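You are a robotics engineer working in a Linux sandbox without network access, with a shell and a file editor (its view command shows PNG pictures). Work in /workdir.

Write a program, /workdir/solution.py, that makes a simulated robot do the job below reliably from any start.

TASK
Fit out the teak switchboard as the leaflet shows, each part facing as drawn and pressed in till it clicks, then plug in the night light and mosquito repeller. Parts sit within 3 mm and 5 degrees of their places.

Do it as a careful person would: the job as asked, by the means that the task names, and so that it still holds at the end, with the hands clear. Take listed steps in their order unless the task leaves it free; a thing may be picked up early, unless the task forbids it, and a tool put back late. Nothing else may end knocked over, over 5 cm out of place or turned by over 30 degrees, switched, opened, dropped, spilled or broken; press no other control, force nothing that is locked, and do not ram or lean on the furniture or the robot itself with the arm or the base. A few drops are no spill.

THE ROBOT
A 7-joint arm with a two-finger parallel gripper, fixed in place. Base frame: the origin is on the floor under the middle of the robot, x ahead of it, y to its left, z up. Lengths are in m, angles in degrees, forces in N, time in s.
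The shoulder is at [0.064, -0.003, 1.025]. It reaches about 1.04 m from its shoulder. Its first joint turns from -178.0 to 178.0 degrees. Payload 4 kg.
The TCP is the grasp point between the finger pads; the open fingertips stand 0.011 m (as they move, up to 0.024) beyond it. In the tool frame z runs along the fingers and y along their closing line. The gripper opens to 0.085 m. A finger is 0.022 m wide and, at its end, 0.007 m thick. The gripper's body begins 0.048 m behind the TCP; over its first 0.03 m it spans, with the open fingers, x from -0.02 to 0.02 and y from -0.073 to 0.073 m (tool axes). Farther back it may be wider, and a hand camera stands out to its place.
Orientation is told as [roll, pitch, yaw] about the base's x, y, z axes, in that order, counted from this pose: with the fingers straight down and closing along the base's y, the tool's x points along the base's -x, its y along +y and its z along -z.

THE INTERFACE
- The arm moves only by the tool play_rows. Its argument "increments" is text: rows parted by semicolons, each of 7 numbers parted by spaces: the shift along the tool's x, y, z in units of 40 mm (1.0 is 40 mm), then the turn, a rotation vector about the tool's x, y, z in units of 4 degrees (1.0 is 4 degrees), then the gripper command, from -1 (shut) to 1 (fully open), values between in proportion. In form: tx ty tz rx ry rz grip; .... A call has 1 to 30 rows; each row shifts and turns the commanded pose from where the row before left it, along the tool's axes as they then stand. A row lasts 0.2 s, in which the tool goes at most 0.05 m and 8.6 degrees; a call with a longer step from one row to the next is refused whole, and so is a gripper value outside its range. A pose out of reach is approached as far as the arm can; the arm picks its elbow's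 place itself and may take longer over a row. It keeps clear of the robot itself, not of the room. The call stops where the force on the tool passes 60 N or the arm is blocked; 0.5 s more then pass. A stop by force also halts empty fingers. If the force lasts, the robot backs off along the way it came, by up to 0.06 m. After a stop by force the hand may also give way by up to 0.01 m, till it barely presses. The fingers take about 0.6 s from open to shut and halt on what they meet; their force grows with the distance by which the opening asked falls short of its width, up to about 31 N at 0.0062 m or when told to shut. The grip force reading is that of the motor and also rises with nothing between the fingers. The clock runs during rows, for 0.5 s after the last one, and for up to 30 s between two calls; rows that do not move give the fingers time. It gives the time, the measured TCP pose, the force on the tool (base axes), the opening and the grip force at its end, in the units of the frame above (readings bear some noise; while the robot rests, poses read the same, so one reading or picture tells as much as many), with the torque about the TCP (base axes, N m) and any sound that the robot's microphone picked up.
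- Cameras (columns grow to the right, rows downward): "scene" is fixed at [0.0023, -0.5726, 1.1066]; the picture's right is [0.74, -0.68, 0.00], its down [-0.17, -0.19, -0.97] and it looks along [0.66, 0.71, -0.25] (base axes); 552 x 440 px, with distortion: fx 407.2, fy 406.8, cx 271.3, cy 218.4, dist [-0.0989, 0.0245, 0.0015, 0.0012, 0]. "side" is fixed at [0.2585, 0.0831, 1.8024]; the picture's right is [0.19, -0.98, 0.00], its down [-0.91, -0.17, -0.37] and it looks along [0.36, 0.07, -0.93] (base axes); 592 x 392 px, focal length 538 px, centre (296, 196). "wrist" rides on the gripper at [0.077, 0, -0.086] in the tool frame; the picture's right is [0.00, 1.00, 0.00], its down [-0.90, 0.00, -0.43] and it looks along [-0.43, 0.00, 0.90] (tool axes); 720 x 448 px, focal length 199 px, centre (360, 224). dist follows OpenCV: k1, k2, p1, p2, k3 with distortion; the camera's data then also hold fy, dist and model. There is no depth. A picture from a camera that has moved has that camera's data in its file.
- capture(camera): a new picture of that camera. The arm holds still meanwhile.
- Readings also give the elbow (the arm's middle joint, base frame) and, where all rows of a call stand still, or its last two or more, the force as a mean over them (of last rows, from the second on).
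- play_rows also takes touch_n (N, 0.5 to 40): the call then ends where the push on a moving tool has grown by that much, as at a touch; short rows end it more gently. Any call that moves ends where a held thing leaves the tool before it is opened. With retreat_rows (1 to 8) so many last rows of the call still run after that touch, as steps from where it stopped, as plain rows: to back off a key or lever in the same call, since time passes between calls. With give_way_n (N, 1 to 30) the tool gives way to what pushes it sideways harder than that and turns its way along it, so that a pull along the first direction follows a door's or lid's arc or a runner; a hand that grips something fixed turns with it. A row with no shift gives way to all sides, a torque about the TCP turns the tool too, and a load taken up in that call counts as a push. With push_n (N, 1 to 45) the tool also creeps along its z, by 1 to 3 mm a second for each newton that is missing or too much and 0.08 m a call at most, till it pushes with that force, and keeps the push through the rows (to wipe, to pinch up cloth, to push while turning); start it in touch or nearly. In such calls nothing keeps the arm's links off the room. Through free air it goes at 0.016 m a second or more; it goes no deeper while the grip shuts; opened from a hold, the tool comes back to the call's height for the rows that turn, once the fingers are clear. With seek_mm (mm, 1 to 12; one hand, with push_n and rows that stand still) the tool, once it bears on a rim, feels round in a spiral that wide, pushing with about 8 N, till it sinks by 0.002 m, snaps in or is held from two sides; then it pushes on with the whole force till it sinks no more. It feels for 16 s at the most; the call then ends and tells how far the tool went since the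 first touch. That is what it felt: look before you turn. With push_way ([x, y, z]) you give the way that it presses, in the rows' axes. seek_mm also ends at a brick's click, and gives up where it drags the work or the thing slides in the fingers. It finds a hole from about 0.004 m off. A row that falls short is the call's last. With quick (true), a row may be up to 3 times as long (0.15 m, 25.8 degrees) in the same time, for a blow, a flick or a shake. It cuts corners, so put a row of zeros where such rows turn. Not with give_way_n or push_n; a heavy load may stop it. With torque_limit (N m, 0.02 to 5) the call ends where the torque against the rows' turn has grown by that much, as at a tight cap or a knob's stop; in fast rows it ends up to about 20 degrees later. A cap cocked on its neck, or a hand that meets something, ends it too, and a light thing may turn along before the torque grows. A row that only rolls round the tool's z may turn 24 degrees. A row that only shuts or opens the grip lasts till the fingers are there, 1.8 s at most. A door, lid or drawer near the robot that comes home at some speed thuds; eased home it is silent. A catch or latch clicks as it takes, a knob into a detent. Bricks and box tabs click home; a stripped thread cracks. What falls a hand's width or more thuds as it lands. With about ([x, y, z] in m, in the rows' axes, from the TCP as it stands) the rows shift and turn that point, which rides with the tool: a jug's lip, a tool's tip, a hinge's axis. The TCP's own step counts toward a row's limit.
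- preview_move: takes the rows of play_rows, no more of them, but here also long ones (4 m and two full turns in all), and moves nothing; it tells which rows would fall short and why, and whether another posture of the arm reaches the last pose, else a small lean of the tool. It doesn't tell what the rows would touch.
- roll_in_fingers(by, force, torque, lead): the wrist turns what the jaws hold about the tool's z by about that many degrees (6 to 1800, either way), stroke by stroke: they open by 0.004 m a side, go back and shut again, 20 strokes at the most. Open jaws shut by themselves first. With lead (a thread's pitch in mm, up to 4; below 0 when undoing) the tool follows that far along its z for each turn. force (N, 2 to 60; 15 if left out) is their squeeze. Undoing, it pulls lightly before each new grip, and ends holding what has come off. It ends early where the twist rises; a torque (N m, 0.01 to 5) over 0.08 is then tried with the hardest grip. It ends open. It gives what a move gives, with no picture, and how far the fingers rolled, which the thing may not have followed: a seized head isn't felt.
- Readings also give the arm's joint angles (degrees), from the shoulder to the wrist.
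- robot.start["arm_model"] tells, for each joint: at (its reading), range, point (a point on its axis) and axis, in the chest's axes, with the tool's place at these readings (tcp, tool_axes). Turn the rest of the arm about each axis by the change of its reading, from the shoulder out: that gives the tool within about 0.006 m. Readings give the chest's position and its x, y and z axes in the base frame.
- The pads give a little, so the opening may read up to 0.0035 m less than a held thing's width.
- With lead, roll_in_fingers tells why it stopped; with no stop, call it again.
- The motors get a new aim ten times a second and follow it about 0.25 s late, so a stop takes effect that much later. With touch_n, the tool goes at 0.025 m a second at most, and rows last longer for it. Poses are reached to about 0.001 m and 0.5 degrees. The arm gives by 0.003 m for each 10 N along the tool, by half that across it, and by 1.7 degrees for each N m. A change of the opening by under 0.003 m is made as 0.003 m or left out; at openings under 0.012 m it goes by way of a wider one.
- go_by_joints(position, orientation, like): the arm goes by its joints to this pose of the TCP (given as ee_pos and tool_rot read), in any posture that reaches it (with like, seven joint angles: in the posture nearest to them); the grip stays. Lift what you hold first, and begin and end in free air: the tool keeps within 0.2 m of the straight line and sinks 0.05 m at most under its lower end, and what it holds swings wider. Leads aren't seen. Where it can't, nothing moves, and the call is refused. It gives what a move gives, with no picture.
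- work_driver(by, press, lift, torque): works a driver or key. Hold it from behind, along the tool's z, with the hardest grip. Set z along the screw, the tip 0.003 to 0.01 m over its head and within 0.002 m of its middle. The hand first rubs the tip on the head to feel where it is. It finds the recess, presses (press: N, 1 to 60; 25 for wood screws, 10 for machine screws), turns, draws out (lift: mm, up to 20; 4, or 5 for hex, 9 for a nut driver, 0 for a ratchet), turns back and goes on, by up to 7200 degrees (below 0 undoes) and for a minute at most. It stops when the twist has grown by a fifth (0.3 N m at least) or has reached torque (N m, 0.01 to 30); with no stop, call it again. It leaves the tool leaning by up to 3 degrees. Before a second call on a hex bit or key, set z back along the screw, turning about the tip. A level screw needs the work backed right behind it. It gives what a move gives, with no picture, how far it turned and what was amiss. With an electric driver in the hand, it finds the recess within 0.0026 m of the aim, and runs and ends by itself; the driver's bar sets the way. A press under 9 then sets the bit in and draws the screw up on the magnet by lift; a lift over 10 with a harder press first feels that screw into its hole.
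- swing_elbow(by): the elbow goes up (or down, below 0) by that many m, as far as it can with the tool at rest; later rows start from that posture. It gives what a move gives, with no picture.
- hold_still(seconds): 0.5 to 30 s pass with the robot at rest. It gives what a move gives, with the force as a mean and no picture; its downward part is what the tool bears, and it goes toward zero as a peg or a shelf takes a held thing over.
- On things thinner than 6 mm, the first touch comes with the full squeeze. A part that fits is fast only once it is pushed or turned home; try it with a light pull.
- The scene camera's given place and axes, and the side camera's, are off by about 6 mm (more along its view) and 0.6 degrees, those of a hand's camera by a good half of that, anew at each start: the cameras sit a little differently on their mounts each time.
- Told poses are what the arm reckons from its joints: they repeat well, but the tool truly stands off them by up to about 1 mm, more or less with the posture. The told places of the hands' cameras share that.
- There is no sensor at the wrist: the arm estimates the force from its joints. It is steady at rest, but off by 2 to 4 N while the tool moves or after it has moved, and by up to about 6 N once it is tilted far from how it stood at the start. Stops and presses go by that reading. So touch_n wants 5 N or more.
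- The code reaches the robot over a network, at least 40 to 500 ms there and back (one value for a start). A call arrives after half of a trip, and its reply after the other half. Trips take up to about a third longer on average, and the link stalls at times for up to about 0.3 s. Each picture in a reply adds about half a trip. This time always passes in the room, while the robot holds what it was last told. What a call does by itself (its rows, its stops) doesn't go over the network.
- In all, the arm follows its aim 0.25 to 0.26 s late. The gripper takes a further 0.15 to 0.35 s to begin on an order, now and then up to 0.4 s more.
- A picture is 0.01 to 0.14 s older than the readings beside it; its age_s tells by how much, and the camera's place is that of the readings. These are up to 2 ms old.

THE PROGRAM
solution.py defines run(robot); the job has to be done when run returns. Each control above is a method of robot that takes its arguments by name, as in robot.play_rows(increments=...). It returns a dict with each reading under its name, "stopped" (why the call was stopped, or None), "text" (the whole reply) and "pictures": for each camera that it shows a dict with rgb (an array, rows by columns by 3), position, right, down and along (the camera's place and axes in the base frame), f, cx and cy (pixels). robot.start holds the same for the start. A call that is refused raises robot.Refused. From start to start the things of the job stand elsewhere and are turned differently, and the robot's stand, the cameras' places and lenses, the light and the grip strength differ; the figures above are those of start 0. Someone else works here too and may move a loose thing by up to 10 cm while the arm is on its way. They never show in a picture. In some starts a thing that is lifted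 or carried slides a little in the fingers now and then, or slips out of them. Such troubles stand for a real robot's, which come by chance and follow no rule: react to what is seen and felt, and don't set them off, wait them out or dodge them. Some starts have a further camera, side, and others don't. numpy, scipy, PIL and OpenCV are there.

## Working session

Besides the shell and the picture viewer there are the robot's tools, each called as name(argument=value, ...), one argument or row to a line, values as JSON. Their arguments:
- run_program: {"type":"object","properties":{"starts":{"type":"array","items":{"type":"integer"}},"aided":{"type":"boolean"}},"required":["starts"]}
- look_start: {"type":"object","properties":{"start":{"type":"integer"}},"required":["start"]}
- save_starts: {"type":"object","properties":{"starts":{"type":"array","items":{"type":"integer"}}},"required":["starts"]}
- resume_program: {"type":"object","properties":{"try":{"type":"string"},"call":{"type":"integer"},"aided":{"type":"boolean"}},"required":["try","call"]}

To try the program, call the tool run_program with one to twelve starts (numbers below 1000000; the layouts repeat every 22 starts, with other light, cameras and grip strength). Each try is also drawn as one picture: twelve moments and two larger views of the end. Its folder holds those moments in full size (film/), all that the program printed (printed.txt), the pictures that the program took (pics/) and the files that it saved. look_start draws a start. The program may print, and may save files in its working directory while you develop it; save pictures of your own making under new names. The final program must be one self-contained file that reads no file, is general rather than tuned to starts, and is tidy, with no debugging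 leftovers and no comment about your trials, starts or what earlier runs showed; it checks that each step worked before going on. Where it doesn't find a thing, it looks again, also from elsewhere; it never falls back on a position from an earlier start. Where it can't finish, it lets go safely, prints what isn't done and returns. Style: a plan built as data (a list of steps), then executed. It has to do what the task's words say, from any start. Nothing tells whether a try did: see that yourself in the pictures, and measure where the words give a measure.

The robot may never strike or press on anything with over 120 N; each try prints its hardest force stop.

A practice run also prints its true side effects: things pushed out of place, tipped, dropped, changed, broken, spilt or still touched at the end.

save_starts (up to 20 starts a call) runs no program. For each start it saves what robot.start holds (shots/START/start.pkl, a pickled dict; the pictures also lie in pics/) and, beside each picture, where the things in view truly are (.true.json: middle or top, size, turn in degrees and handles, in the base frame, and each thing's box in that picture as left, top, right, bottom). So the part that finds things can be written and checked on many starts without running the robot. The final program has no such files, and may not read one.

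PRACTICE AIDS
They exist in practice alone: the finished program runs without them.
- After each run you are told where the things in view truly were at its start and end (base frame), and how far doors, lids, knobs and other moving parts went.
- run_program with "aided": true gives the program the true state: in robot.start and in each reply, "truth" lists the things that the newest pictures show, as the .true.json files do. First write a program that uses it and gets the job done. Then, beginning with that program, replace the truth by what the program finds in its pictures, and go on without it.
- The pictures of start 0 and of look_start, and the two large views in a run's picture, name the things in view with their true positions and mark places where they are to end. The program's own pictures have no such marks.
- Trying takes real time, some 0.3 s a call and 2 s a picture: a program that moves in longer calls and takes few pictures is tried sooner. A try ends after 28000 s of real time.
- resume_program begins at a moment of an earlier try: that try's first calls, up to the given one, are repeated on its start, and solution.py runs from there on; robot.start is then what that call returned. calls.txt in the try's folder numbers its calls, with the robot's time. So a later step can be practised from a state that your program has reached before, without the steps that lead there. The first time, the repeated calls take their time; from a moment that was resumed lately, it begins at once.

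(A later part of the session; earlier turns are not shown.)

View /workdir/v/a.png

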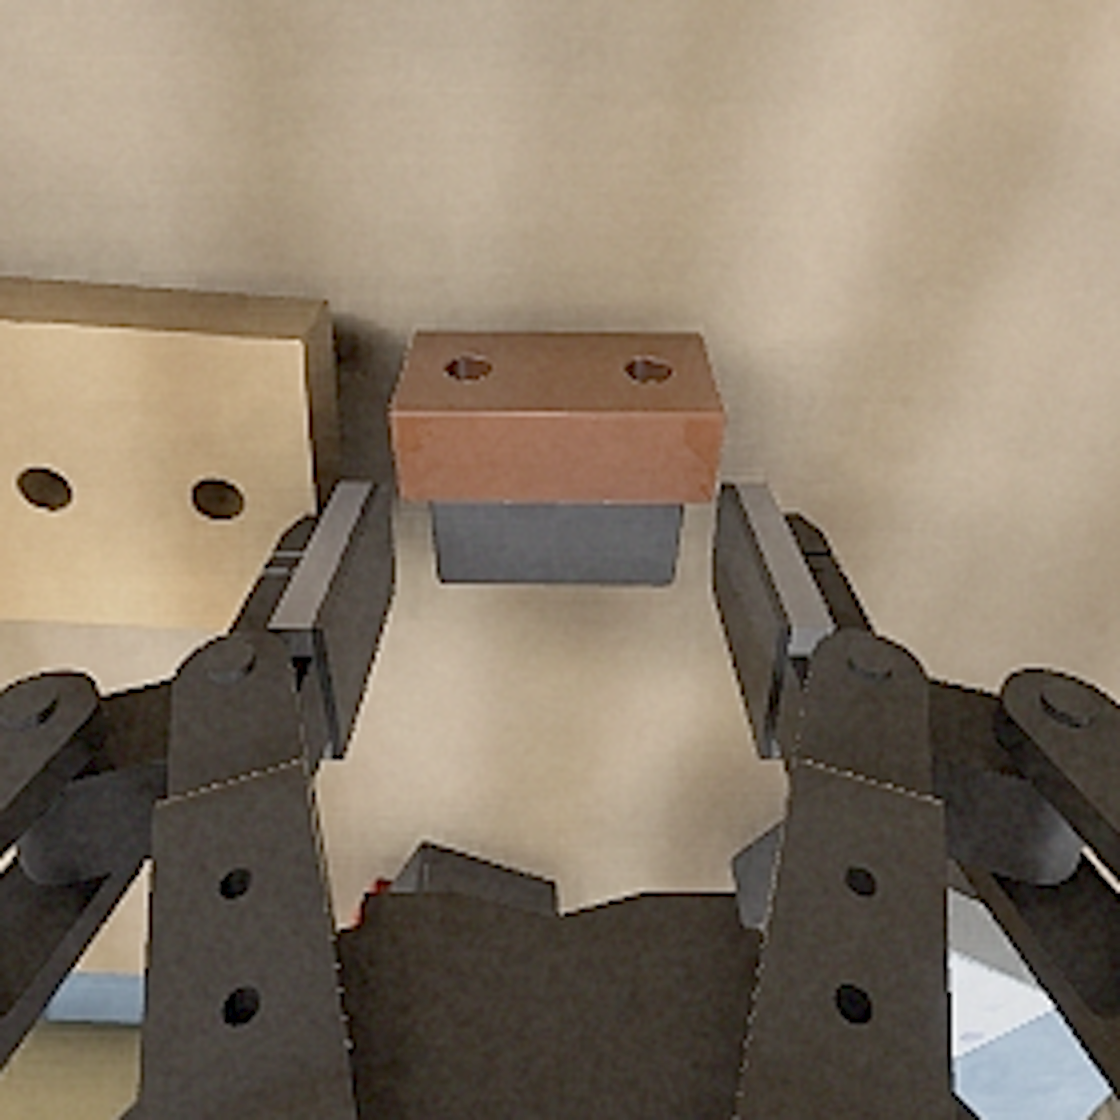

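```bash
cd /workdir && wc -l src/* && cat src/40_plan.py
```

```text
   95 src/00_head.py
   62 src/10_solid.py
   48 src/12_colour.py
  147 src/15_models.py
  531 src/20_vision.py
  163 src/30_arm.py
  213 src/40_plan.py
  224 src/50_look.py
  264 src/60_job.py
 1747 total


# ---------------------------------------------------------------- room to move

def hand_room(narrow, wide):
    """Boxes (middle, half size) round the hand between two openings; all but the fingers get room to spare."""
    both = np.reshape([hand_boxes(narrow), hand_boxes(wide)], (2, -1, 3, 2)) * MM
    low, high = both[..., 0].min(0), both[..., 1].max(0)
    half = (high - low) / 2
    half[2:] += 4 * MM
    return np.stack([(low + high) / 2, half], axis=1)


class Obstacles:
    """Things as boxes."""

    def __init__(self, things):
        solids = [(thing.pose, solid) for thing in things for solid in thing.model.solids if not solid.mark]
        self.middles = np.reshape([apply(at, solid.middle) for at, solid in solids], (-1, 3))
        self.axes = np.reshape([at[:3, :3] for at, _ in solids], (-1, 3, 3))
        self.halves = np.reshape([solid.half for _, solid in solids], (-1, 3))
        self.extents = np.einsum("mij,mj->mi", abs(self.axes), self.halves)

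    def gaps(self, tools, rooms, way=np.zeros(3), far=0.012):
        """For each tool pose the least gap, up to far, that boxes riding with it leave while it goes a way."""
        rooms = np.broadcast_to(rooms, (len(tools), *rooms.shape[-3:]))
        way, gaps = np.broadcast_to(way, (len(tools), 3)) / 2, np.full(len(tools), far)
        middles = np.einsum("nij,nkj->nki", tools[:, :3, :3], rooms[:, :, 0]) + (tools[:, :3, 3] + way)[:, None]
        extents = np.einsum("nij,nkj->nki", abs(tools[:, :3, :3]), rooms[:, :, 1]) + abs(way)[:, None] + far
        for middle, axes, half, extent in zip(self.middles, self.axes, self.halves, self.extents):
            n, k = np.nonzero(np.all(abs(middles - middle) < extents + extent, axis=2))
            if len(n):
                edges = tools[n, :3, :3].transpose(0, 2, 1) @ axes
                across = np.cross(np.eye(3)[:, None], edges[:, None]).reshape(-1, 9, 3)
                normals = unit(np.concatenate([np.eye(3) + 0 * edges, edges, across + 1e-7 * Z], axis=1))
                between_middles = abs(normals @ ((middles[n, k] - middle) @ axes)[..., None])
                own = abs(normals @ edges.transpose(0, 2, 1)) @ rooms[n, k, 1, :, None]
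                swept = abs(normals @ (way[n] @ axes)[..., None])
                np.minimum.at(gaps, n, ((between_middles - own - swept)[..., 0] - abs(normals) @ half).max(1))
        return gaps


# ---------------------------------------------------------------- ways to hold and to turn a part

class Grasps:
    """Ways to hold a part: the tool's poses in the part's frame, the widths held, the openings to come with."""

    def __init__(self, rows):
        self.rows = rows
        self.poses, self.widths, self.openings, self.costs = map(np.array, zip(*rows))
        pairs = list(zip(self.widths.round(4), self.openings.round(4)))
        rooms = {pair: hand_room(*pair) for pair in set(pairs)}
        self.rooms = np.array([rooms[pair] for pair in pairs])


FINGER_PLAY = 9 * MM
PLANE = np.array(list(itertools.product(range(-31, 32, 2), [0], range(-41, 24, 2)))) * MM


def pinches(model, anchor, rotation, offsets):
    """For fingertips at some offsets from an anchor point: the tool's pose, the width held, the opening to come
    with, the area pinched flat, how far the two contacts lie out of line, and their distance from the anchor."""
    solids, reliefs = [solid for solid in model.solids if not solid.mark], []
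    for eye in (10 * Y, -10 * Y):
        nearness = cast(solids, anchor + rotation @ eye, (PLANE - eye) @ rotation.T)[1]
        reliefs.append(10 - 10 / np.maximum(nearness, 0.5))
    points = (model.points - anchor) @ rotation
    for tip in offsets:
        beyond = np.maximum(abs(PLANE[:, 0] - tip[0]) - 11 * MM, PLANE[:, 2] - tip[2])
        inner, standing, outer = (np.array([r[beyond < by * MM].max() for r in reliefs]) for by in (-2.9, 0.1, 2.1))
        if inner.min() > 0 and np.all(outer - inner < 2.5 * MM) and tip[2] - points[:, 2].min() < 0.06:
            left, right = ((beyond < 0.1 * MM) & (r > top - 0.7 * MM) for r, top in zip(reliefs, standing))
            width, middle = standing.sum(), (standing[0] - standing[1]) / 2
            skew = np.linalg.norm(PLANE[left, None] - PLANE[right], axis=2).min()
            yield (pose(anchor + rotation @ (tip + middle * Y - fingertip(width) * Z), rotation), width,
                   2 * abs(points[:, 1] - middle).max() + FINGER_PLAY, np.sum(left & right) * (2 * MM) ** 2, skew,
                   np.linalg.norm(PLANE[left].mean(0) + PLANE[right].mean(0)) / 2)


@cache
def grasps_of(name, rough=False):
    """Grasps square on a part's sides; or rough ones, askew or end to end, that will do to move it."""
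    model, rows = MODELS[name], []
    if name == FRAME:
        width = 2 * model.high[1]
        return Grasps([(pose([side * 52 * MM, 0, fingertip(width) + height * MM], aim(90 - 90 * side)), width,
                        width + FINGER_PLAY, 0.2 * height) for side in (1, -1) for height in (2.5, 4.5)])
    anchors = [s.middle for s in model.solids if s.half.min() > 3.9 * MM and s.rounding < 10 * MM]
    offsets = np.array(list(itertools.product((-6, 0, 6), [0], (-4, -1, 1.2, 3.2, 5.2, 8, 11)))) * MM
    square = [(Y, aim(0)), (X, aim(90))]
    ways = [(axis, R @ turn(X, by)) for axis, R in square for by in (-24, -12, 12, 24)] + [(Z, turn(X, 90))]
    for (axis, R), anchor, angle in itertools.product(ways if rough else square, anchors, range(0, 360, 15 if rough else 10)):
        rows += pinches(model, anchor, turn(axis, angle) @ R, offsets)
    flipped, found = pose(rotation=turn(Z, 180)), []
    for tool, width, opening, area, skew, lever in rows:
        if opening < 0.08 and (skew < 0.3 * width if rough else area > 70 * MM ** 2):
            cost = 4 * ramp(area / MM ** 2, 280, 40) + lever / (8 * MM) + 12 * skew / width
            found += [(tool, width, opening, cost), (tool @ flipped, width, opening, cost)]
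    return Grasps(found)


@cache
def rests_of(name):
    """The ways to lay a part on the plane z = 0, about the origin: the pose to let go in and the pose it then takes."""
    model = MODELS[name]
    centre = np.average([s.middle for s in model.solids], axis=0, weights=[s.half.prod() for s in model.solids])
    broad, pins = bool(model.high[0] > 18 * MM), sum(solid.colour == "brass" for solid in model.solids)
    lying = [max((turn(axis, tilt) for tilt in range(72, 109)), key=lambda R: ((model.points - centre) @ R[2]).min())
             for axis in [Y, -Y] + [X, -X] * broad]
    pairs = [(R, R) for R in lying + [np.eye(3)] * (pins != 2)]
    pairs += [(R @ turn(Z, by), R) for R in lying for by in (-57, 57)] * (pins == 2)
    return [[pose(-R @ model.middle * [1, 1, 0] - Z * (model.points @ R[2]).min(), R) for R in pair] for pair in pairs]


def way_out(tools):
    """The direction nearest to straight up in which the fingers slide off a thing between them."""
    closing = tools[..., :3, 1]
    return unit(Z - closing * closing[..., 2:])


Move = namedtuple("Move", "cost grasp place final")
NO_MOVE = Move(np.inf, None, None, False)


class Planner:
    """Chooses how to take a part and where to put it: in its seat, or on the mat to be taken in another way."""

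    HANDLING = 8

    def __init__(self, kinematics, name, bench, firm, loose):
        self.kinematics, self.name, self.bench, self.things = kinematics, name, bench, firm + loose
        self.firm, self.loose, self.grasps = Obstacles(firm), Obstacles(loose), grasps_of(name)

    def costs(self, grasps, at, steep=62, leeway=5):
        """What it costs to have the hand on the part at a pose, for each grasp; the hand may lean only so far."""
        tools, costs = at @ grasps.poses, np.full(len(grasps.poses), np.inf)
        tilt = np.degrees(np.arccos(-tools[:, 2, 2].clip(-1, 1)))
        chosen = np.flatnonzero((tilt < steep + leeway) & (abs(tools[:, 2, 1]) < 0.6))
        if len(chosen):
            tools, way = tools[chosen], 0.05 * way_out(tools[chosen])
            above = tools.copy()
            above[:, :3, 3] += way
            firm, loose = (things.gaps(tools, grasps.rooms[chosen], way) / MM for things in (self.firm, self.loose))
            costs[chosen] = (grasps.costs[chosen] + 5 * (tilt[chosen] / steep) ** 3
                             + np.maximum(self.kinematics.strain(tools), self.kinematics.strain(above))
                             + np.where(firm > 0, 2 * ramp(firm, 4, 1.2) + 16 * ramp(firm, 1.2, 0), np.inf)
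                             + np.where(loose > -6, 3 * ramp(loose, 8, 1) + 60 * ramp(loose, 1, -6), np.inf))
        return costs

    def seatings(self, grasps, seat, slack, leeway=7):
        """For each grasp the cost of seating the part and the pose at which to let go of it, up to slack too high."""
        choices = list(itertools.product(MODELS[self.name].same, np.arange(0, slack + 0.1, 2)))
        places = np.array([seat @ pose(Z * height * MM) @ same for same, height in choices])
        costs = np.array([self.costs(grasps, place, 47, leeway) + 0.25 * up for place, (_, up) in zip(places, choices)])
        return costs.min(0), places[costs.argmin(0)]

    def stages(self, near):
        """Ways to lay the part down at a few free spots of the mat, each as a pair of poses like those of rests_of."""
        x, y = np.meshgrid(np.arange(-400, 401, 20), np.arange(-140, 101, 20))
        points = apply(self.bench, np.c_[x.ravel(), y.ravel(), np.full(x.size, MAT_Z)] * MM)
        standing = Obstacles([Thing("stands", STANDS, self.bench), *(t for t in self.things if t.name != "bench")])
        free = standing.gaps(np.array([pose(point) for point in points]), np.array([[0.03 * Z, 0.03 * Z]]), far=0.07)
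        merit = np.where(free > MODELS[self.name].radius + 4 * MM, free, -np.inf)
        reach = np.linalg.norm((points - self.kinematics.shoulder)[:, :2], axis=1)
        merit -= 0.02 * np.linalg.norm(points - near, axis=1) + 0.15 * abs(reach - 0.55)
        found = []
        while len(found) < 3 and merit.max() > -np.inf:
            found.append(points[merit.argmax()])
            merit[np.linalg.norm(points - found[-1], axis=1) < 0.08] = -np.inf
        return [pose(point, turn(Z, heading)) @ rest for point in found for heading in range(0, 360, 30)
                for rest in np.array(rests_of(self.name))]

    def choose(self, grasps, taking, seat, slack, now, direct=True):
        """The first move of the cheapest way to seat the part from its pose, given the cost of each grasp on it."""
        usable = np.flatnonzero(taking < taking.min() + 25)
        if not len(usable):
            return NO_MOVE
        grasps, taking, moves = Grasps([grasps.rows[k] for k in usable]), taking[usable], [NO_MOVE]
        if direct:
            seating, places = self.seatings(grasps, seat, slack)
            best = (taking + seating).argmin()
            moves.append(Move(taking[best] + seating[best], grasps.rows[best], places[best], True))
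        if self.name != FRAME and moves[-1].cost > taking.min() + self.HANDLING + 4:
            stages = [(place, rest) for place, rest in self.stages(now[:3, 3])
                      if min(np.dot(apart(now @ same, rest), [500, 1]) for same in MODELS[self.name].same) > 25]
            laying, retaking = np.zeros((2, len(stages), len(self.grasps.rows)))
            for k, (place, rest) in enumerate(stages):
                retaking[k] = self.costs(self.grasps, rest, leeway=1)
                laying[k] = retaking[k] if np.allclose(place, rest) else self.costs(self.grasps, place, leeway=1)
            to_go = (retaking + self.seatings(self.grasps, seat, slack, leeway=4)[0]).min(1, initial=1e3)
            for _ in range(2):
                onward = (laying + to_go[:, None]).min(0, initial=1e3) + self.HANDLING
                to_go = np.minimum(to_go, (retaking + onward).min(1, initial=1e3))
            for (place, rest), later in zip(stages, to_go):
                total = taking + self.costs(grasps, place, leeway=1 if len(taking) > 1 else 15)
                toppling = 3 * (not np.allclose(place, rest))
                moves.append(Move(total.min() + self.HANDLING + toppling + later, grasps.rows[total.argmin()], place, False))
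        return min(moves, key=lambda move: move.cost)

    def fetch(self, part, seat, slack, failed, direct=True):
        """The best move from where a part lies; tool poses that have failed are shunned."""
        best = NO_MOVE
        for rough in (False, True):
            grasps = grasps_of(self.name, rough)
            taking = self.costs(grasps, part.pose) + 6 * rough
            for tool in failed:
                others = inverse(tool) @ part.pose @ grasps.poses
                taking += 8 * ((np.linalg.norm(others[:, :3, 3], axis=1) < 0.02) & (others[:, 2, 2] > 0.95))
            best = min(best, self.choose(grasps, taking, seat, slack, part.pose, direct and not rough),
                       key=lambda move: move.cost)
            if best.cost < np.inf and taking.min() < 8 or self.name == FRAME:
                break
        return best
```

```bash
cd /workdir && cat src/50_look.py src/60_job.py
```

```text
# ---------------------------------------------------------------- going about and looking

CALIBRATION = ((0, 150, 90, 22), (20, 150, 0, 0), (60, 100, 0, -25), (-20, 150, 180, 0), (-60, 100, 180, -25))
SURVEY = ((-360, 0), (-180, 0), (180, 0), (360, 0), (520, -100), (360, -160), (180, -160), (0, -160), (-180, -160),
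          (-360, -160))
ON_THE_MAT = spread((4, 4, 0.15), (0.05, 0.05, 2))


def facing_away(at):
    """A level pose, turned round if need be so that its y points away from the robot."""
    return at @ pose(rotation=turn(Z, 180 * (at[:3, 1] @ at[:3, 3] < 0)))


class Lookout:
    """What is known of the table, and the ways to go about over it and to learn more."""

    def __init__(self, robot, wanted):
        self.arm, self.wanted = Arm(robot), list(wanted)
        self.camera = Camera(robot.start["pictures"]["wrist"], self.arm.tool)
        self.board, self.bench, self.loose, self.held, self.stale = None, None, [], None, False

    def firm(self):
        return [self.board, *fixtures(self.bench)] if self.board else []

    def things(self, but=None):
        return [thing for thing in self.firm() + self.loose if thing is not but]

    def room(self):
        """Boxes round the hand and what it holds; the pose of a held thing is kept in the tool's axes."""
        room = hand_room(self.arm.opening, self.arm.opening)
        if self.held:
            points = apply(self.held.pose, self.held.model.points)
            room = np.vstack([room, [[(points.min(0) + points.max(0)) / 2, np.ptp(points, axis=0) / 2]]])
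        return room

    def travel(self, goal):
        """Go up no more than needed, across as the joints like it, and down to the goal."""
        arm, kinematics, obstacles, room = self.arm, self.arm.kinematics, Obstacles(self.things()), self.room()
        for height in min(arm.tool[2, 3], goal[2, 3]) + np.arange(0, 0.35, 0.015):
            start, end = kinematics.raised(arm.tool, height), kinematics.raised(goal, height)
            first, last = kinematics.polish(arm.joints, start), kinematics.solve(end, arm.joints)
            if first is not None and last is not None:
                count = 2 + int(max(abs(last - first) * [22, 20, 12, 14, 10, 12, 7.5]))
                path = np.array([kinematics.forward(joints)[0] for joints in np.linspace(first, last, count)])
                flips = first[5] * last[5] < 0
                if obstacles.gaps(path, room, far=0.06).min() > (0.05 if flips else 0.012):
                    break
        else:
            raise Trouble("there is no free way for the hand")
        if apart(arm.tool, start)[0] > 2 * MM:
            arm.must(arm.glide(start, rest=0))
        arm.must(arm.swing(end, last) if flips else arm.glide(*path[1:-1], end, step=0.04))
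        if apart(arm.tool, end)[1] > 3:
            arm.must(arm.glide(kinematics.raised(arm.tool, height + 0.05)))
            arm.must(arm.swing(kinematics.raised(goal, height + 0.05), last))
        if flips or apart(arm.tool, goal)[0] > 2 * MM:
            arm.must(arm.glide(goal, step=0.02))
        arm.expect_at(goal, 0.015, 6)

    def snap(self):
        picture = self.arm.robot.capture(camera="wrist")["pictures"]["wrist"]
        return View(self.camera, picture, self.arm.tool, self.arm.opening)

    def snap_from(self, x, y, z, heading, lean):
        """A picture from a place over the mat (mm), in a list; the list is empty if the arm does not get there."""
        for more in (0, 10, 20):
            tool = pose(rotation=aim(heading, lean + more))
            tool = self.bench @ shifted(tool, np.array([x, y, z]) * MM - apply(tool, self.camera.place[:3, 3]))
            if np.isfinite(self.arm.kinematics.strain(tool[None])[0]):
                with suppress(Trouble):
                    self.travel(tool)
                    return [self.snap()]
        return []

    def snap_of(self, point, heading, rise):
        """A close picture of a point from about this heading and rise (degrees), with little turning of the wrist."""
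        tools, costs = [], []
        for R in (aim(h, lean) for h in range(0, 360, 30) for lean in range(-30, 50, 15)):
            turning = apart(pose(rotation=R), pose(rotation=self.arm.tool[:3, :3]))[1]
            for aside, higher in itertools.product(range(-150, 181, 30), (0, 12, 24, 36)):
                way = turn(Z, heading + aside) @ turn(Y, -rise - higher) @ X
                x, y, z = -way @ R
                if -0.06 * z < -x < 0.45 * z and abs(y) < 0.55 * z:
                    for distance in (0.115, 0.13, 0.15, 0.18, 0.22):
                        tools.append(pose(point + distance * way - R @ self.camera.place[:3, 3], R))
                        costs.append(distance / 0.025 + turning / 70 + abs(aside) / 30 + higher / 10)
        tools = np.array(tools)
        clear = Obstacles(self.things()).gaps(tools, self.room(), far=0.025) > 0.02
        costs = np.where(clear, costs + self.arm.kinematics.strain(tools), np.inf)
        if costs.min() == np.inf:
            raise Trouble("there is no room to take a close look")
        self.travel(tools[costs.argmin()])
        return self.snap()

    def find_case(self):
        """Look down on the room from several places until the case shows."""
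        self.board = None
        for heading, reach in itertools.product((10, 45, -25, 80, -60), (0.56, 0.46)):
            self.travel(pose(turn(Z, heading) @ [reach, 0, 1.06], aim(heading, 25)))
            views = [self.snap()]
            case = find_long(Thing("board", CASE, np.eye(4)), views, [],
                             sweep(CASE, views, np.arange(0.66, 0.92, 0.02), 6 * MM), spread(30, (0.3, 0.3, 10)))
            if case:
                self.bench = facing_away(level(case.pose, case.pose[2, 3]))
                self.board = case.at(self.bench)
                return
        raise Trouble("the switchboard is nowhere to be seen")

    def get_bearings(self):
        """Find the case, learn the camera's error from it and from a touch on its rim, and find all the parts."""
        self.find_case()
        views = sum((self.snap_from(x, 0, z, heading, lean) for x, z, heading, lean in CALIBRATION), [])
        self.camera.balance(views, self.firm())
        guesses = [self.bench @ pose(Z * up, turn(Z, way)) for way in (0, 180) for up in (0, 0.012, -0.012)]
        self.learn(views, max((calibrate(self.board.at(at), views) for at in guesses), key=lambda found: found[2]))
        height = self.touch(self.bench @ pose([0, -32 * MM, 0]), 0, 0.03, 6)
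        if abs(height) > 0.024:
            raise Trouble("the case is not where it was seen")
        height += self.bench[2, 3]
        views += self.tour()
        self.camera.doubt = 1.2
        self.learn(views, calibrate(self.board, views, height))
        bench = Thing("bench", BENCH, self.bench)
        self.bench = level(fit(bench, views, [self.board], ON_THE_MAT).pose, height)
        self.take_stock(views)

    def learn(self, views, calibration):
        self.board, self.camera.error, share = calibration
        if share < 0.7:
            raise Trouble("the pictures of the case disagree")
        self.bench = facing_away(self.board.pose)
        for view in views:
            view.correct(self.camera)

    def touch(self, spot, opening, above, force):
        """Bring the fingertips down on a level spot until they push with a force; returns their height over it."""
        tools = np.array([spot @ pose(Z * fingertip(opening), aim(heading)) for heading in (0, 180)])
        tool = min(tools, key=lambda T: apart(T, self.arm.tool)[1])
        self.travel(shifted(tool, Z * (above + 4 * MM)))
        self.arm.open_to(opening)
        self.arm.settle(shifted(tool, Z * (above - 4 * MM)))
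        self.arm.glide(shifted(tool, -Z * (above + force / 1200)), step=3 * MM, rest=0, touch_n=force)
        height = self.arm.tool[2, 3] - tool[2, 3]
        self.arm.glide(shifted(self.arm.tool, Z * 0.025), rest=0)
        return height

    def tour(self, shift=0):
        self.arm.open_to(0.085)
        return sum((self.snap_from(x + shift, y + shift / 2, 180, 90, 12) for x, y in SURVEY), [])

    def take_stock(self, views):
        """Strike out the loose parts that are gone from their places, and search the views for those missing."""
        for thing in list(self.loose):
            if thing.name == FRAME or not still_there(thing, views, self.things(thing)):
                self.loose.remove(thing)
        if FRAME in self.wanted:
            self.loose += self.find_frame(views)
        missing = Counter(name for name in self.wanted if name != FRAME) - Counter(t.name for t in self.loose)
        self.loose += find_parts(missing.elements(), views, self.things(), self.bench)

    def find_frame(self, views):
        frame, tops = Thing(FRAME, MODELS[FRAME], np.eye(4)), self.bench[2, 3] + np.array([MAT_Z + 20, MAT_Z + 12, 20]) * MM
        found = find_long(frame, views, self.things(), sweep(frame.model, views, tops, 3 * MM), spread((10, 10, 4), (0.5, 3, 4)))
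        return [found] if found else []

    def follow_board(self, views):
        """Keep up with the board, which is loose on the mat; tell whether it shows about where it was."""
        others = self.things(self.board)
        board = fit(self.board, views, others, ON_THE_MAT, reaches=(5, 3, 2, 2))
        found = outline_share(board, views, others, 100) > 0.5
        if found:
            self.board = board.at(level(board.pose, self.bench[2, 3]))
        return found

    def survey(self, shift):
        """Look over the whole table again."""
        views = self.tour(shift)
        if not self.follow_board(views):
            heading = heading_of(self.board.pose[:3, 0])
            rough = sweep(self.board.model, views, [self.board.pose[2, 3]], 4 * MM, (heading - 45, heading + 45))
            board = find_long(self.board, views, fixtures(self.bench), rough, spread((15, 15, 0.15), (0.05, 0.05, 6)))
            if not board:
                raise Trouble("the switchboard is out of sight")
            self.board = board.at(level(board.pose, self.bench[2, 3]))
        self.take_stock(views)
        self.stale = False

    def miss(self, thing):
        """Strike out a thing that is not at its place; it may be anywhere now."""
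        self.loose.remove(thing)
        self.stale = True
        return Trouble(f"the {thing.name} is not where it was")

    def renew(self, thing, seen):
        """Note a better sighting of a thing, which from now on comes first among its like."""
        self.loose.remove(thing)
        self.loose.insert(0, seen)

    def inspect(self, part):
        """Look at a loose part from three sides. Returns it as it lies, the views, and whether its facing is sure."""
        self.arm.open_to(0.085)
        others = self.things(part)
        if part.name == FRAME:
            views = [self.snap_of(apply(part.pose, [x, 0, 0]), heading_of(part.middle) + 180, 75) for x in (-0.135, 0.135)]
            guesses = [part.pose @ pose(X * along) for along in (0, -0.007, 0.007)]
            found, lead = find_long(part, views, others, guesses, spread(6, (0.5, 3, 4))), np.inf
        else:
            heading = heading_of(part.pose[:3, 2 if abs(part.pose[2, 2]) < 0.8 else 1])
            views = [self.snap_of(part.middle, heading + by, rise) for by, rise in ((0, 42), (90, 60), (180, 42))]
            found, lead = identify(part, views, others)
        if not found:
            raise self.miss(part)
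        self.renew(part, found)
        self.check_neighbours(found.middle, views)
        return found, views, lead > 1e-5

    def check_neighbours(self, point, views):
        """Make sure of the things near a point: one that has gone may be in the way."""
        for thing in self.loose:
            near = thing.name != FRAME and np.linalg.norm(thing.middle - point) < 0.15
            if near and not still_there(thing, views, self.things(thing)):
                raise self.miss(thing)


# ---------------------------------------------------------------- the work

# A seat's level over the case's top; then, as heights over the seat: where the part meets the mouth, below which it
# has surely found its way in, and up to which it may be let go before it is pressed home. All in mm.
Fitting = namedtuple("Fitting", "level entry inside slack")
Press = namedtuple("Press", "x opening top")
Step = namedtuple("Step", "part slot fitting presses")

# Where to try for the seat's mouth, in mm along the pads (the less certain way) and along their closing line.
FEELING_ABOUT = ((0, 0), (0, 0), (1.7, 0), (-1.7, 0), (0, 1.5), (0, -1.5), (3.4, 0), (-3.4, 0))


class Fitter(Lookout):
    """Fetches the parts and fits them."""

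    def __init__(self, robot, plan):
        super().__init__(robot, [step.part for step in plan])
        self.failed, self.grasp, self.taken_at, self.pressings, self.latched = [], None, None, 0, False

    def seat(self, step):
        return self.board.pose @ pose(np.array([SLOT_X[step.slot - 1] if step.slot else 0, 0, step.fitting.level]) * MM)

    def offset(self, step, at):
        """How a part's pose differs from its seat: the shift (mm) along the board's axes and the angle."""
        seat = self.seat(step)
        angles = [np.degrees(np.arccos(at[2, 2].clip(-1, 1)))] * (step.part == CAP)
        angles += [apart(seat @ same, at)[1] for same in MODELS[step.part].same]
        return apply(inverse(seat), at[:3, 3]) / MM, min(angles)

    def planner(self, name, but=None):
        return Planner(self.arm.kinematics, name, self.bench, self.firm(), [t for t in self.loose if t is not but])

    def present_grasp(self):
        return Grasps([(inverse(self.held.pose), *self.grasp[1:])])

    def pick(self, part, views, grasp):
        """Look once more from just over the part, take it and lift it."""
        arm, (hold, width, opening, _) = self.arm, grasp
        tool = part.pose @ hold
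        self.failed.append(tool)
        up = way_out(tool)
        self.travel(shifted(tool, 0.045 * up))
        view, others = self.snap(), self.things(part)
        if not still_there(part, [view], others):
            raise self.miss(part)
        self.renew(part, fit(part, [*views, view], others, spread(2, 3), reaches=(3, 2)))
        part = self.loose[0]
        tool, obstacles = part.pose @ hold, Obstacles(others)
        roomy = [more for more in (0.008, 0.004) if opening + more < 0.085
                 and obstacles.gaps(tool[None], hand_room(width, opening + more), 0.05 * up)[0] > 1.5 * MM]
        arm.open_to(opening + max(roomy, default=0))
        arm.glide(shifted(tool, 0.03 * up), tool, step=4 * MM, touch_n=9)
        if apart(arm.tool, tool)[0] > 3 * MM:
            arm.glide(shifted(tool, 0.05 * up))
            raise Trouble(f"the fingers met something on their way to the {part.name}")
        arm.open_to(0)
        if not width - 7 * MM < arm.opening < width + 3 * MM:
            arm.open_to(opening)
            arm.glide(shifted(tool, 0.05 * up))
            raise Trouble(f"the fingers missed the {part.name}")
        self.failed.pop()
        self.loose.remove(part)
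        hold = hold @ pose(apply(inverse(tool), arm.tool[:3, 3]) * [1, 0, 1])
        self.held, self.grasp, self.taken_at = part.at(inverse(hold)), (hold, *grasp[1:]), part.pose
        arm.glide(shifted(arm.tool, 0.02 * up), shifted(arm.tool, 0.05 * up), step=0.01)

    def look_at_held(self):
        """See how the held part sits in the fingers. Returns it as it is in the room, and the view."""
        name, view = self.held.name, self.snap()
        if self.arm.opening < self.grasp[1] - 9 * MM:
            self.held, self.stale = None, True
            raise Trouble(f"the {name} slipped out of the fingers")
        part, share = fit_held([self.held.at(view.tool @ at) for at in (inverse(self.grasp[0]), self.held.pose)], view)
        self.held = part.at(inverse(view.tool) @ part.pose)
        view.cover(part)
        return part, view

    def let_go(self):
        arm, part = self.arm, self.held.at(self.arm.tool @ self.held.pose)
        arm.open_to(self.grasp[2] - MM)
        self.held = None
        self.loose.insert(0, part)
        arm.glide(shifted(arm.tool, 0.05 * way_out(arm.tool)), step=0.012)
        return part

    def lay_down(self, place):
        """Set the held part on the mat until it touches, and let go."""
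        self.travel(shifted(place, 0.04 * Z) @ inverse(self.held.pose))
        part, view = self.look_at_held()
        self.check_neighbours(part.middle, [view])
        if self.planner(part.name).costs(self.present_grasp(), shifted(place, 5 * MM * Z), leeway=15)[0] == np.inf:
            lowest = [apply(at, part.model.points)[:, 2].min() for at in (place, part.pose)]
            place = shifted(part.pose, Z * (lowest[0] - lowest[1]))
        self.arm.glide(*(shifted(place, Z * up) @ inverse(self.held.pose) for up in (0.025, -6 * MM)),
                       step=4 * MM, rest=0, touch_n=6)
        return self.let_go()

    def release_height(self, step, seated):
        """How high (mm) over its seat the part, as it is held, has to be let go for the hand to touch nothing."""
        planner, grasp = self.planner(step.part), self.present_grasp()
        heights = np.arange(min(step.fitting.slack + 2, step.fitting.inside - 0.5) + 1)
        costs = [planner.costs(grasp, shifted(seated, Z * height * MM), 47, 18)[0] + 0.25 * height for height in heights]
        if min(costs) == np.inf:
            raise Trouble(f"the {step.part} has shifted too far in the fingers")
        return heights[np.argmin(costs)]

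    def line_up(self, step, same, aside, board):
        """Hold the part just over its seat's mouth, lined up by sight. Returns the pose it is to go down to."""
        views = []
        for attempt in range(4):
            part, view = self.look_at_held()
            views, self.board = [*views, view], board
            if not self.follow_board(views):
                self.stale = True
                raise Trouble("the switchboard is not where it was")
            seated = shifted(self.seat(step) @ same, turn(Z, heading_of(view.tool[:3, 1]) - 90) @ [*aside, 0] * MM)
            lowest = shifted(seated, Z * self.release_height(step, self.seat(step) @ same) * MM)
            over = shifted(seated, Z * (step.fitting.entry + 5) * MM)
            if attempt and abs(apply(over, part.model.points) - apply(part.pose, part.model.points))[:, :2].max() < 0.6 * MM:
                break
            self.arm.settle(over @ inverse(self.held.pose))
        return lowest

    def insert(self, step, place):
        """Let the held part into its seat as far as the fingers can go with it, and let go."""
        arm, (_, entry, inside, _), board = self.arm, step.fitting, self.board
        same = min(MODELS[step.part].same, key=lambda T: apart(self.seat(step) @ T, place)[1])
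        self.travel(shifted(place, Z * (entry + 18) * MM) @ inverse(self.held.pose))
        for aside in FEELING_ABOUT:
            lowest = self.line_up(step, same, aside, board)
            over, release, arm.clicked, self.pressings = arm.tool, self.offset(step, lowest)[0][2], False, 0
            for _ in range(3):
                arm.glide(shifted(lowest, -4 * MM * Z) @ inverse(self.held.pose), step=2 * MM, rest=0, touch_n=11)
                height = self.offset(step, arm.tool @ self.held.pose)[0][2]
                if not max(release, inside - 1.5) < height < entry - 2.5:
                    break
            if arm.clicked or height < inside:
                if release < 0.5 and not arm.clicked:
                    arm.glide(shifted(arm.tool, -0.035 * Z), step=3 * MM, rest=0, touch_n=30)
                self.latched = arm.clicked
                return self.let_go()
            arm.glide(over, step=5 * MM)
        raise Trouble(f"the {step.part} does not go in")

    def press_home(self, step, part):
        """Press on both ends of the part with the fingertips, and hear or feel that it is all the way in."""
        self.pressings += 1
        for press in step.presses:
            spot = self.seat(step) @ pose(np.array([press.x, 0, press.top]) * MM)
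            for force in (28, 40):
                self.arm.clicked = False
                height = self.touch(spot, press.opening * MM, (step.fitting.entry + 4) * MM, force)
                self.latched |= self.arm.clicked
                part.pose = shifted(part.pose, Z * (spot[2, 3] - press.top * MM + max(height, 0) - part.pose[2, 3]))
                if abs(height) < (3.5 if self.arm.clicked else 1.5) * MM:
                    break
            else:
                raise Trouble(f"the {step.part} is not home")

    def shows_seated(self, step, part):
        """Whether a new picture shows the part in its seat."""
        views = [self.snap()]
        self.follow_board(views)
        return still_there(part.at(self.seat(step)), views, self.things(part))

    def book(self, step, part):
        """From now on count the part as a piece of the board."""
        by = apply(inverse(self.board.pose), self.seat(step)[:3, 3])
        self.board.model = Model(self.board.model.solids + [solid.moved(by) for solid in part.model.solids])
        self.loose.remove(part)
        self.wanted.remove(step.part)

    def advance(self, step, part):
        """Bring a part one move nearer to its seat. Returns it once it is seen to be home."""
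        part, views, sure = self.inspect(part)
        shift, angle = self.offset(step, part.pose)
        started = np.hypot(*shift[:2]) < 3 and shift[2] < step.fitting.inside + 1.5 and angle < 8
        if started and shift[2] < (3 if self.latched else 1.5) and (self.pressings or self.latched and step.part != FRAME):
            return part
        self.latched &= started
        if not self.latched and (not started or self.pressings > 1 or not step.presses):
            direct = sure and (step.part != CAP or part.pose[2, 2] > 0.95)
            move = self.planner(step.part, part).fetch(part, self.seat(step), step.fitting.slack * (not started),
                                                       self.failed, direct)
            if not move.grasp:
                self.loose.append(self.loose.pop(0))
                raise Trouble(f"there is no room to take the {step.part}")
            self.pick(part, views, move.grasp)
            if not move.final:
                self.lay_down(move.place)
                return None
            part = self.insert(step, move.place)
        if not self.latched or step.part == FRAME or self.offset(step, part.pose)[0][2] > 3:
            self.press_home(step, part)
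        if not (self.latched or step.presses) or not self.shows_seated(step, part):
            raise Trouble(f"the {step.part} may not be home")
        return part

    def free_hand(self, step):
        """Put down whatever the hand still holds: at a free spot, or else where it came from."""
        if self.held:
            move = self.planner(step.part).choose(self.present_grasp(), np.zeros(1), self.seat(step),
                                                  step.fitting.slack, self.arm.tool @ self.held.pose, direct=False)
            self.lay_down(move.place if move.grasp else self.taken_at)

    def carry_out(self, step):
        troubles, self.pressings, self.latched = 0, 0, False
        for _ in range(14):
            try:
                self.free_hand(step)
                if self.stale or not any(thing.name == step.part for thing in self.loose):
                    self.survey(-30 * (troubles % 3))
                parts = [thing for thing in self.loose if thing.name == step.part]
                if not parts:
                    raise Trouble(f"the {step.part} is nowhere to be seen")
                fitted = self.advance(step, parts[0])
                if fitted:
                    return self.book(step, fitted)
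            except Trouble as trouble:
                print(f"{step.part}: {trouble}")
                troubles += 1
                self.stale |= troubles % 3 == 0
        raise Trouble(f"the {step.part} could not be fitted")

    def stand_clear(self):
        """Set down what the hand may still hold, and raise it."""
        if self.held:
            with suppress(Trouble):
                self.lay_down(self.taken_at)
        self.arm.open_to(0.085)
        self.arm.glide(self.arm.kinematics.raised(self.arm.tool, max(self.arm.tool[2, 3] + 0.03, 1.0)))


# ---------------------------------------------------------------- the plan

MODULE, RIM, KNOB = Fitting(0, 20, 14.5, 10), Fitting(0, 18, 8, 0), Fitting(16, 11, 5.5, 2)
FUSE, LAMP, PLUG = Fitting(16, 14, 8.5, 8), Fitting(16, 14, 8.5, 0), Fitting(16, 14, 8.5, 4)
PLAN = [
    *(Step("rocker", slot, MODULE, [Press(0, 39, 16)]) for slot in (3, 4, 6, 8)),
    Step("fuse module", 1, MODULE, [Press(0, 33, 16)]),
    Step("indicator", 2, MODULE, [Press(0, 34, 16)]),
    Step("fan regulator", 5, MODULE, [Press(0, 33, 16)]),
    Step("two-pin socket", 7, MODULE, [Press(0, 33, 16)]),
    Step("three-pin socket", 9, MODULE, [Press(0, 33, 16)]),
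    Step(FRAME, None, RIM, [Press(x, 49, 12) for x in (0, -110, 110)]),
    Step(CAP, 5, KNOB, [Press(0, 13, 18)]),
    Step("fuse carrier", 1, FUSE, [Press(0, 20, 24)]),
    Step("night light", 7, LAMP, []),
    Step("mosquito repeller", 9, PLUG, [Press(0, 13, 36)]),
]


def run(robot):
    fitter, to_do = Fitter(robot, PLAN), list(PLAN)
    try:
        fitter.get_bearings()
        while to_do:
            fitter.carry_out(to_do[0])
            to_do.pop(0)
    except Trouble as trouble:
        print(f"Stopped: {trouble}. Not done: {', '.join(step.part for step in to_do)}.")
    fitter.stand_clear()
```

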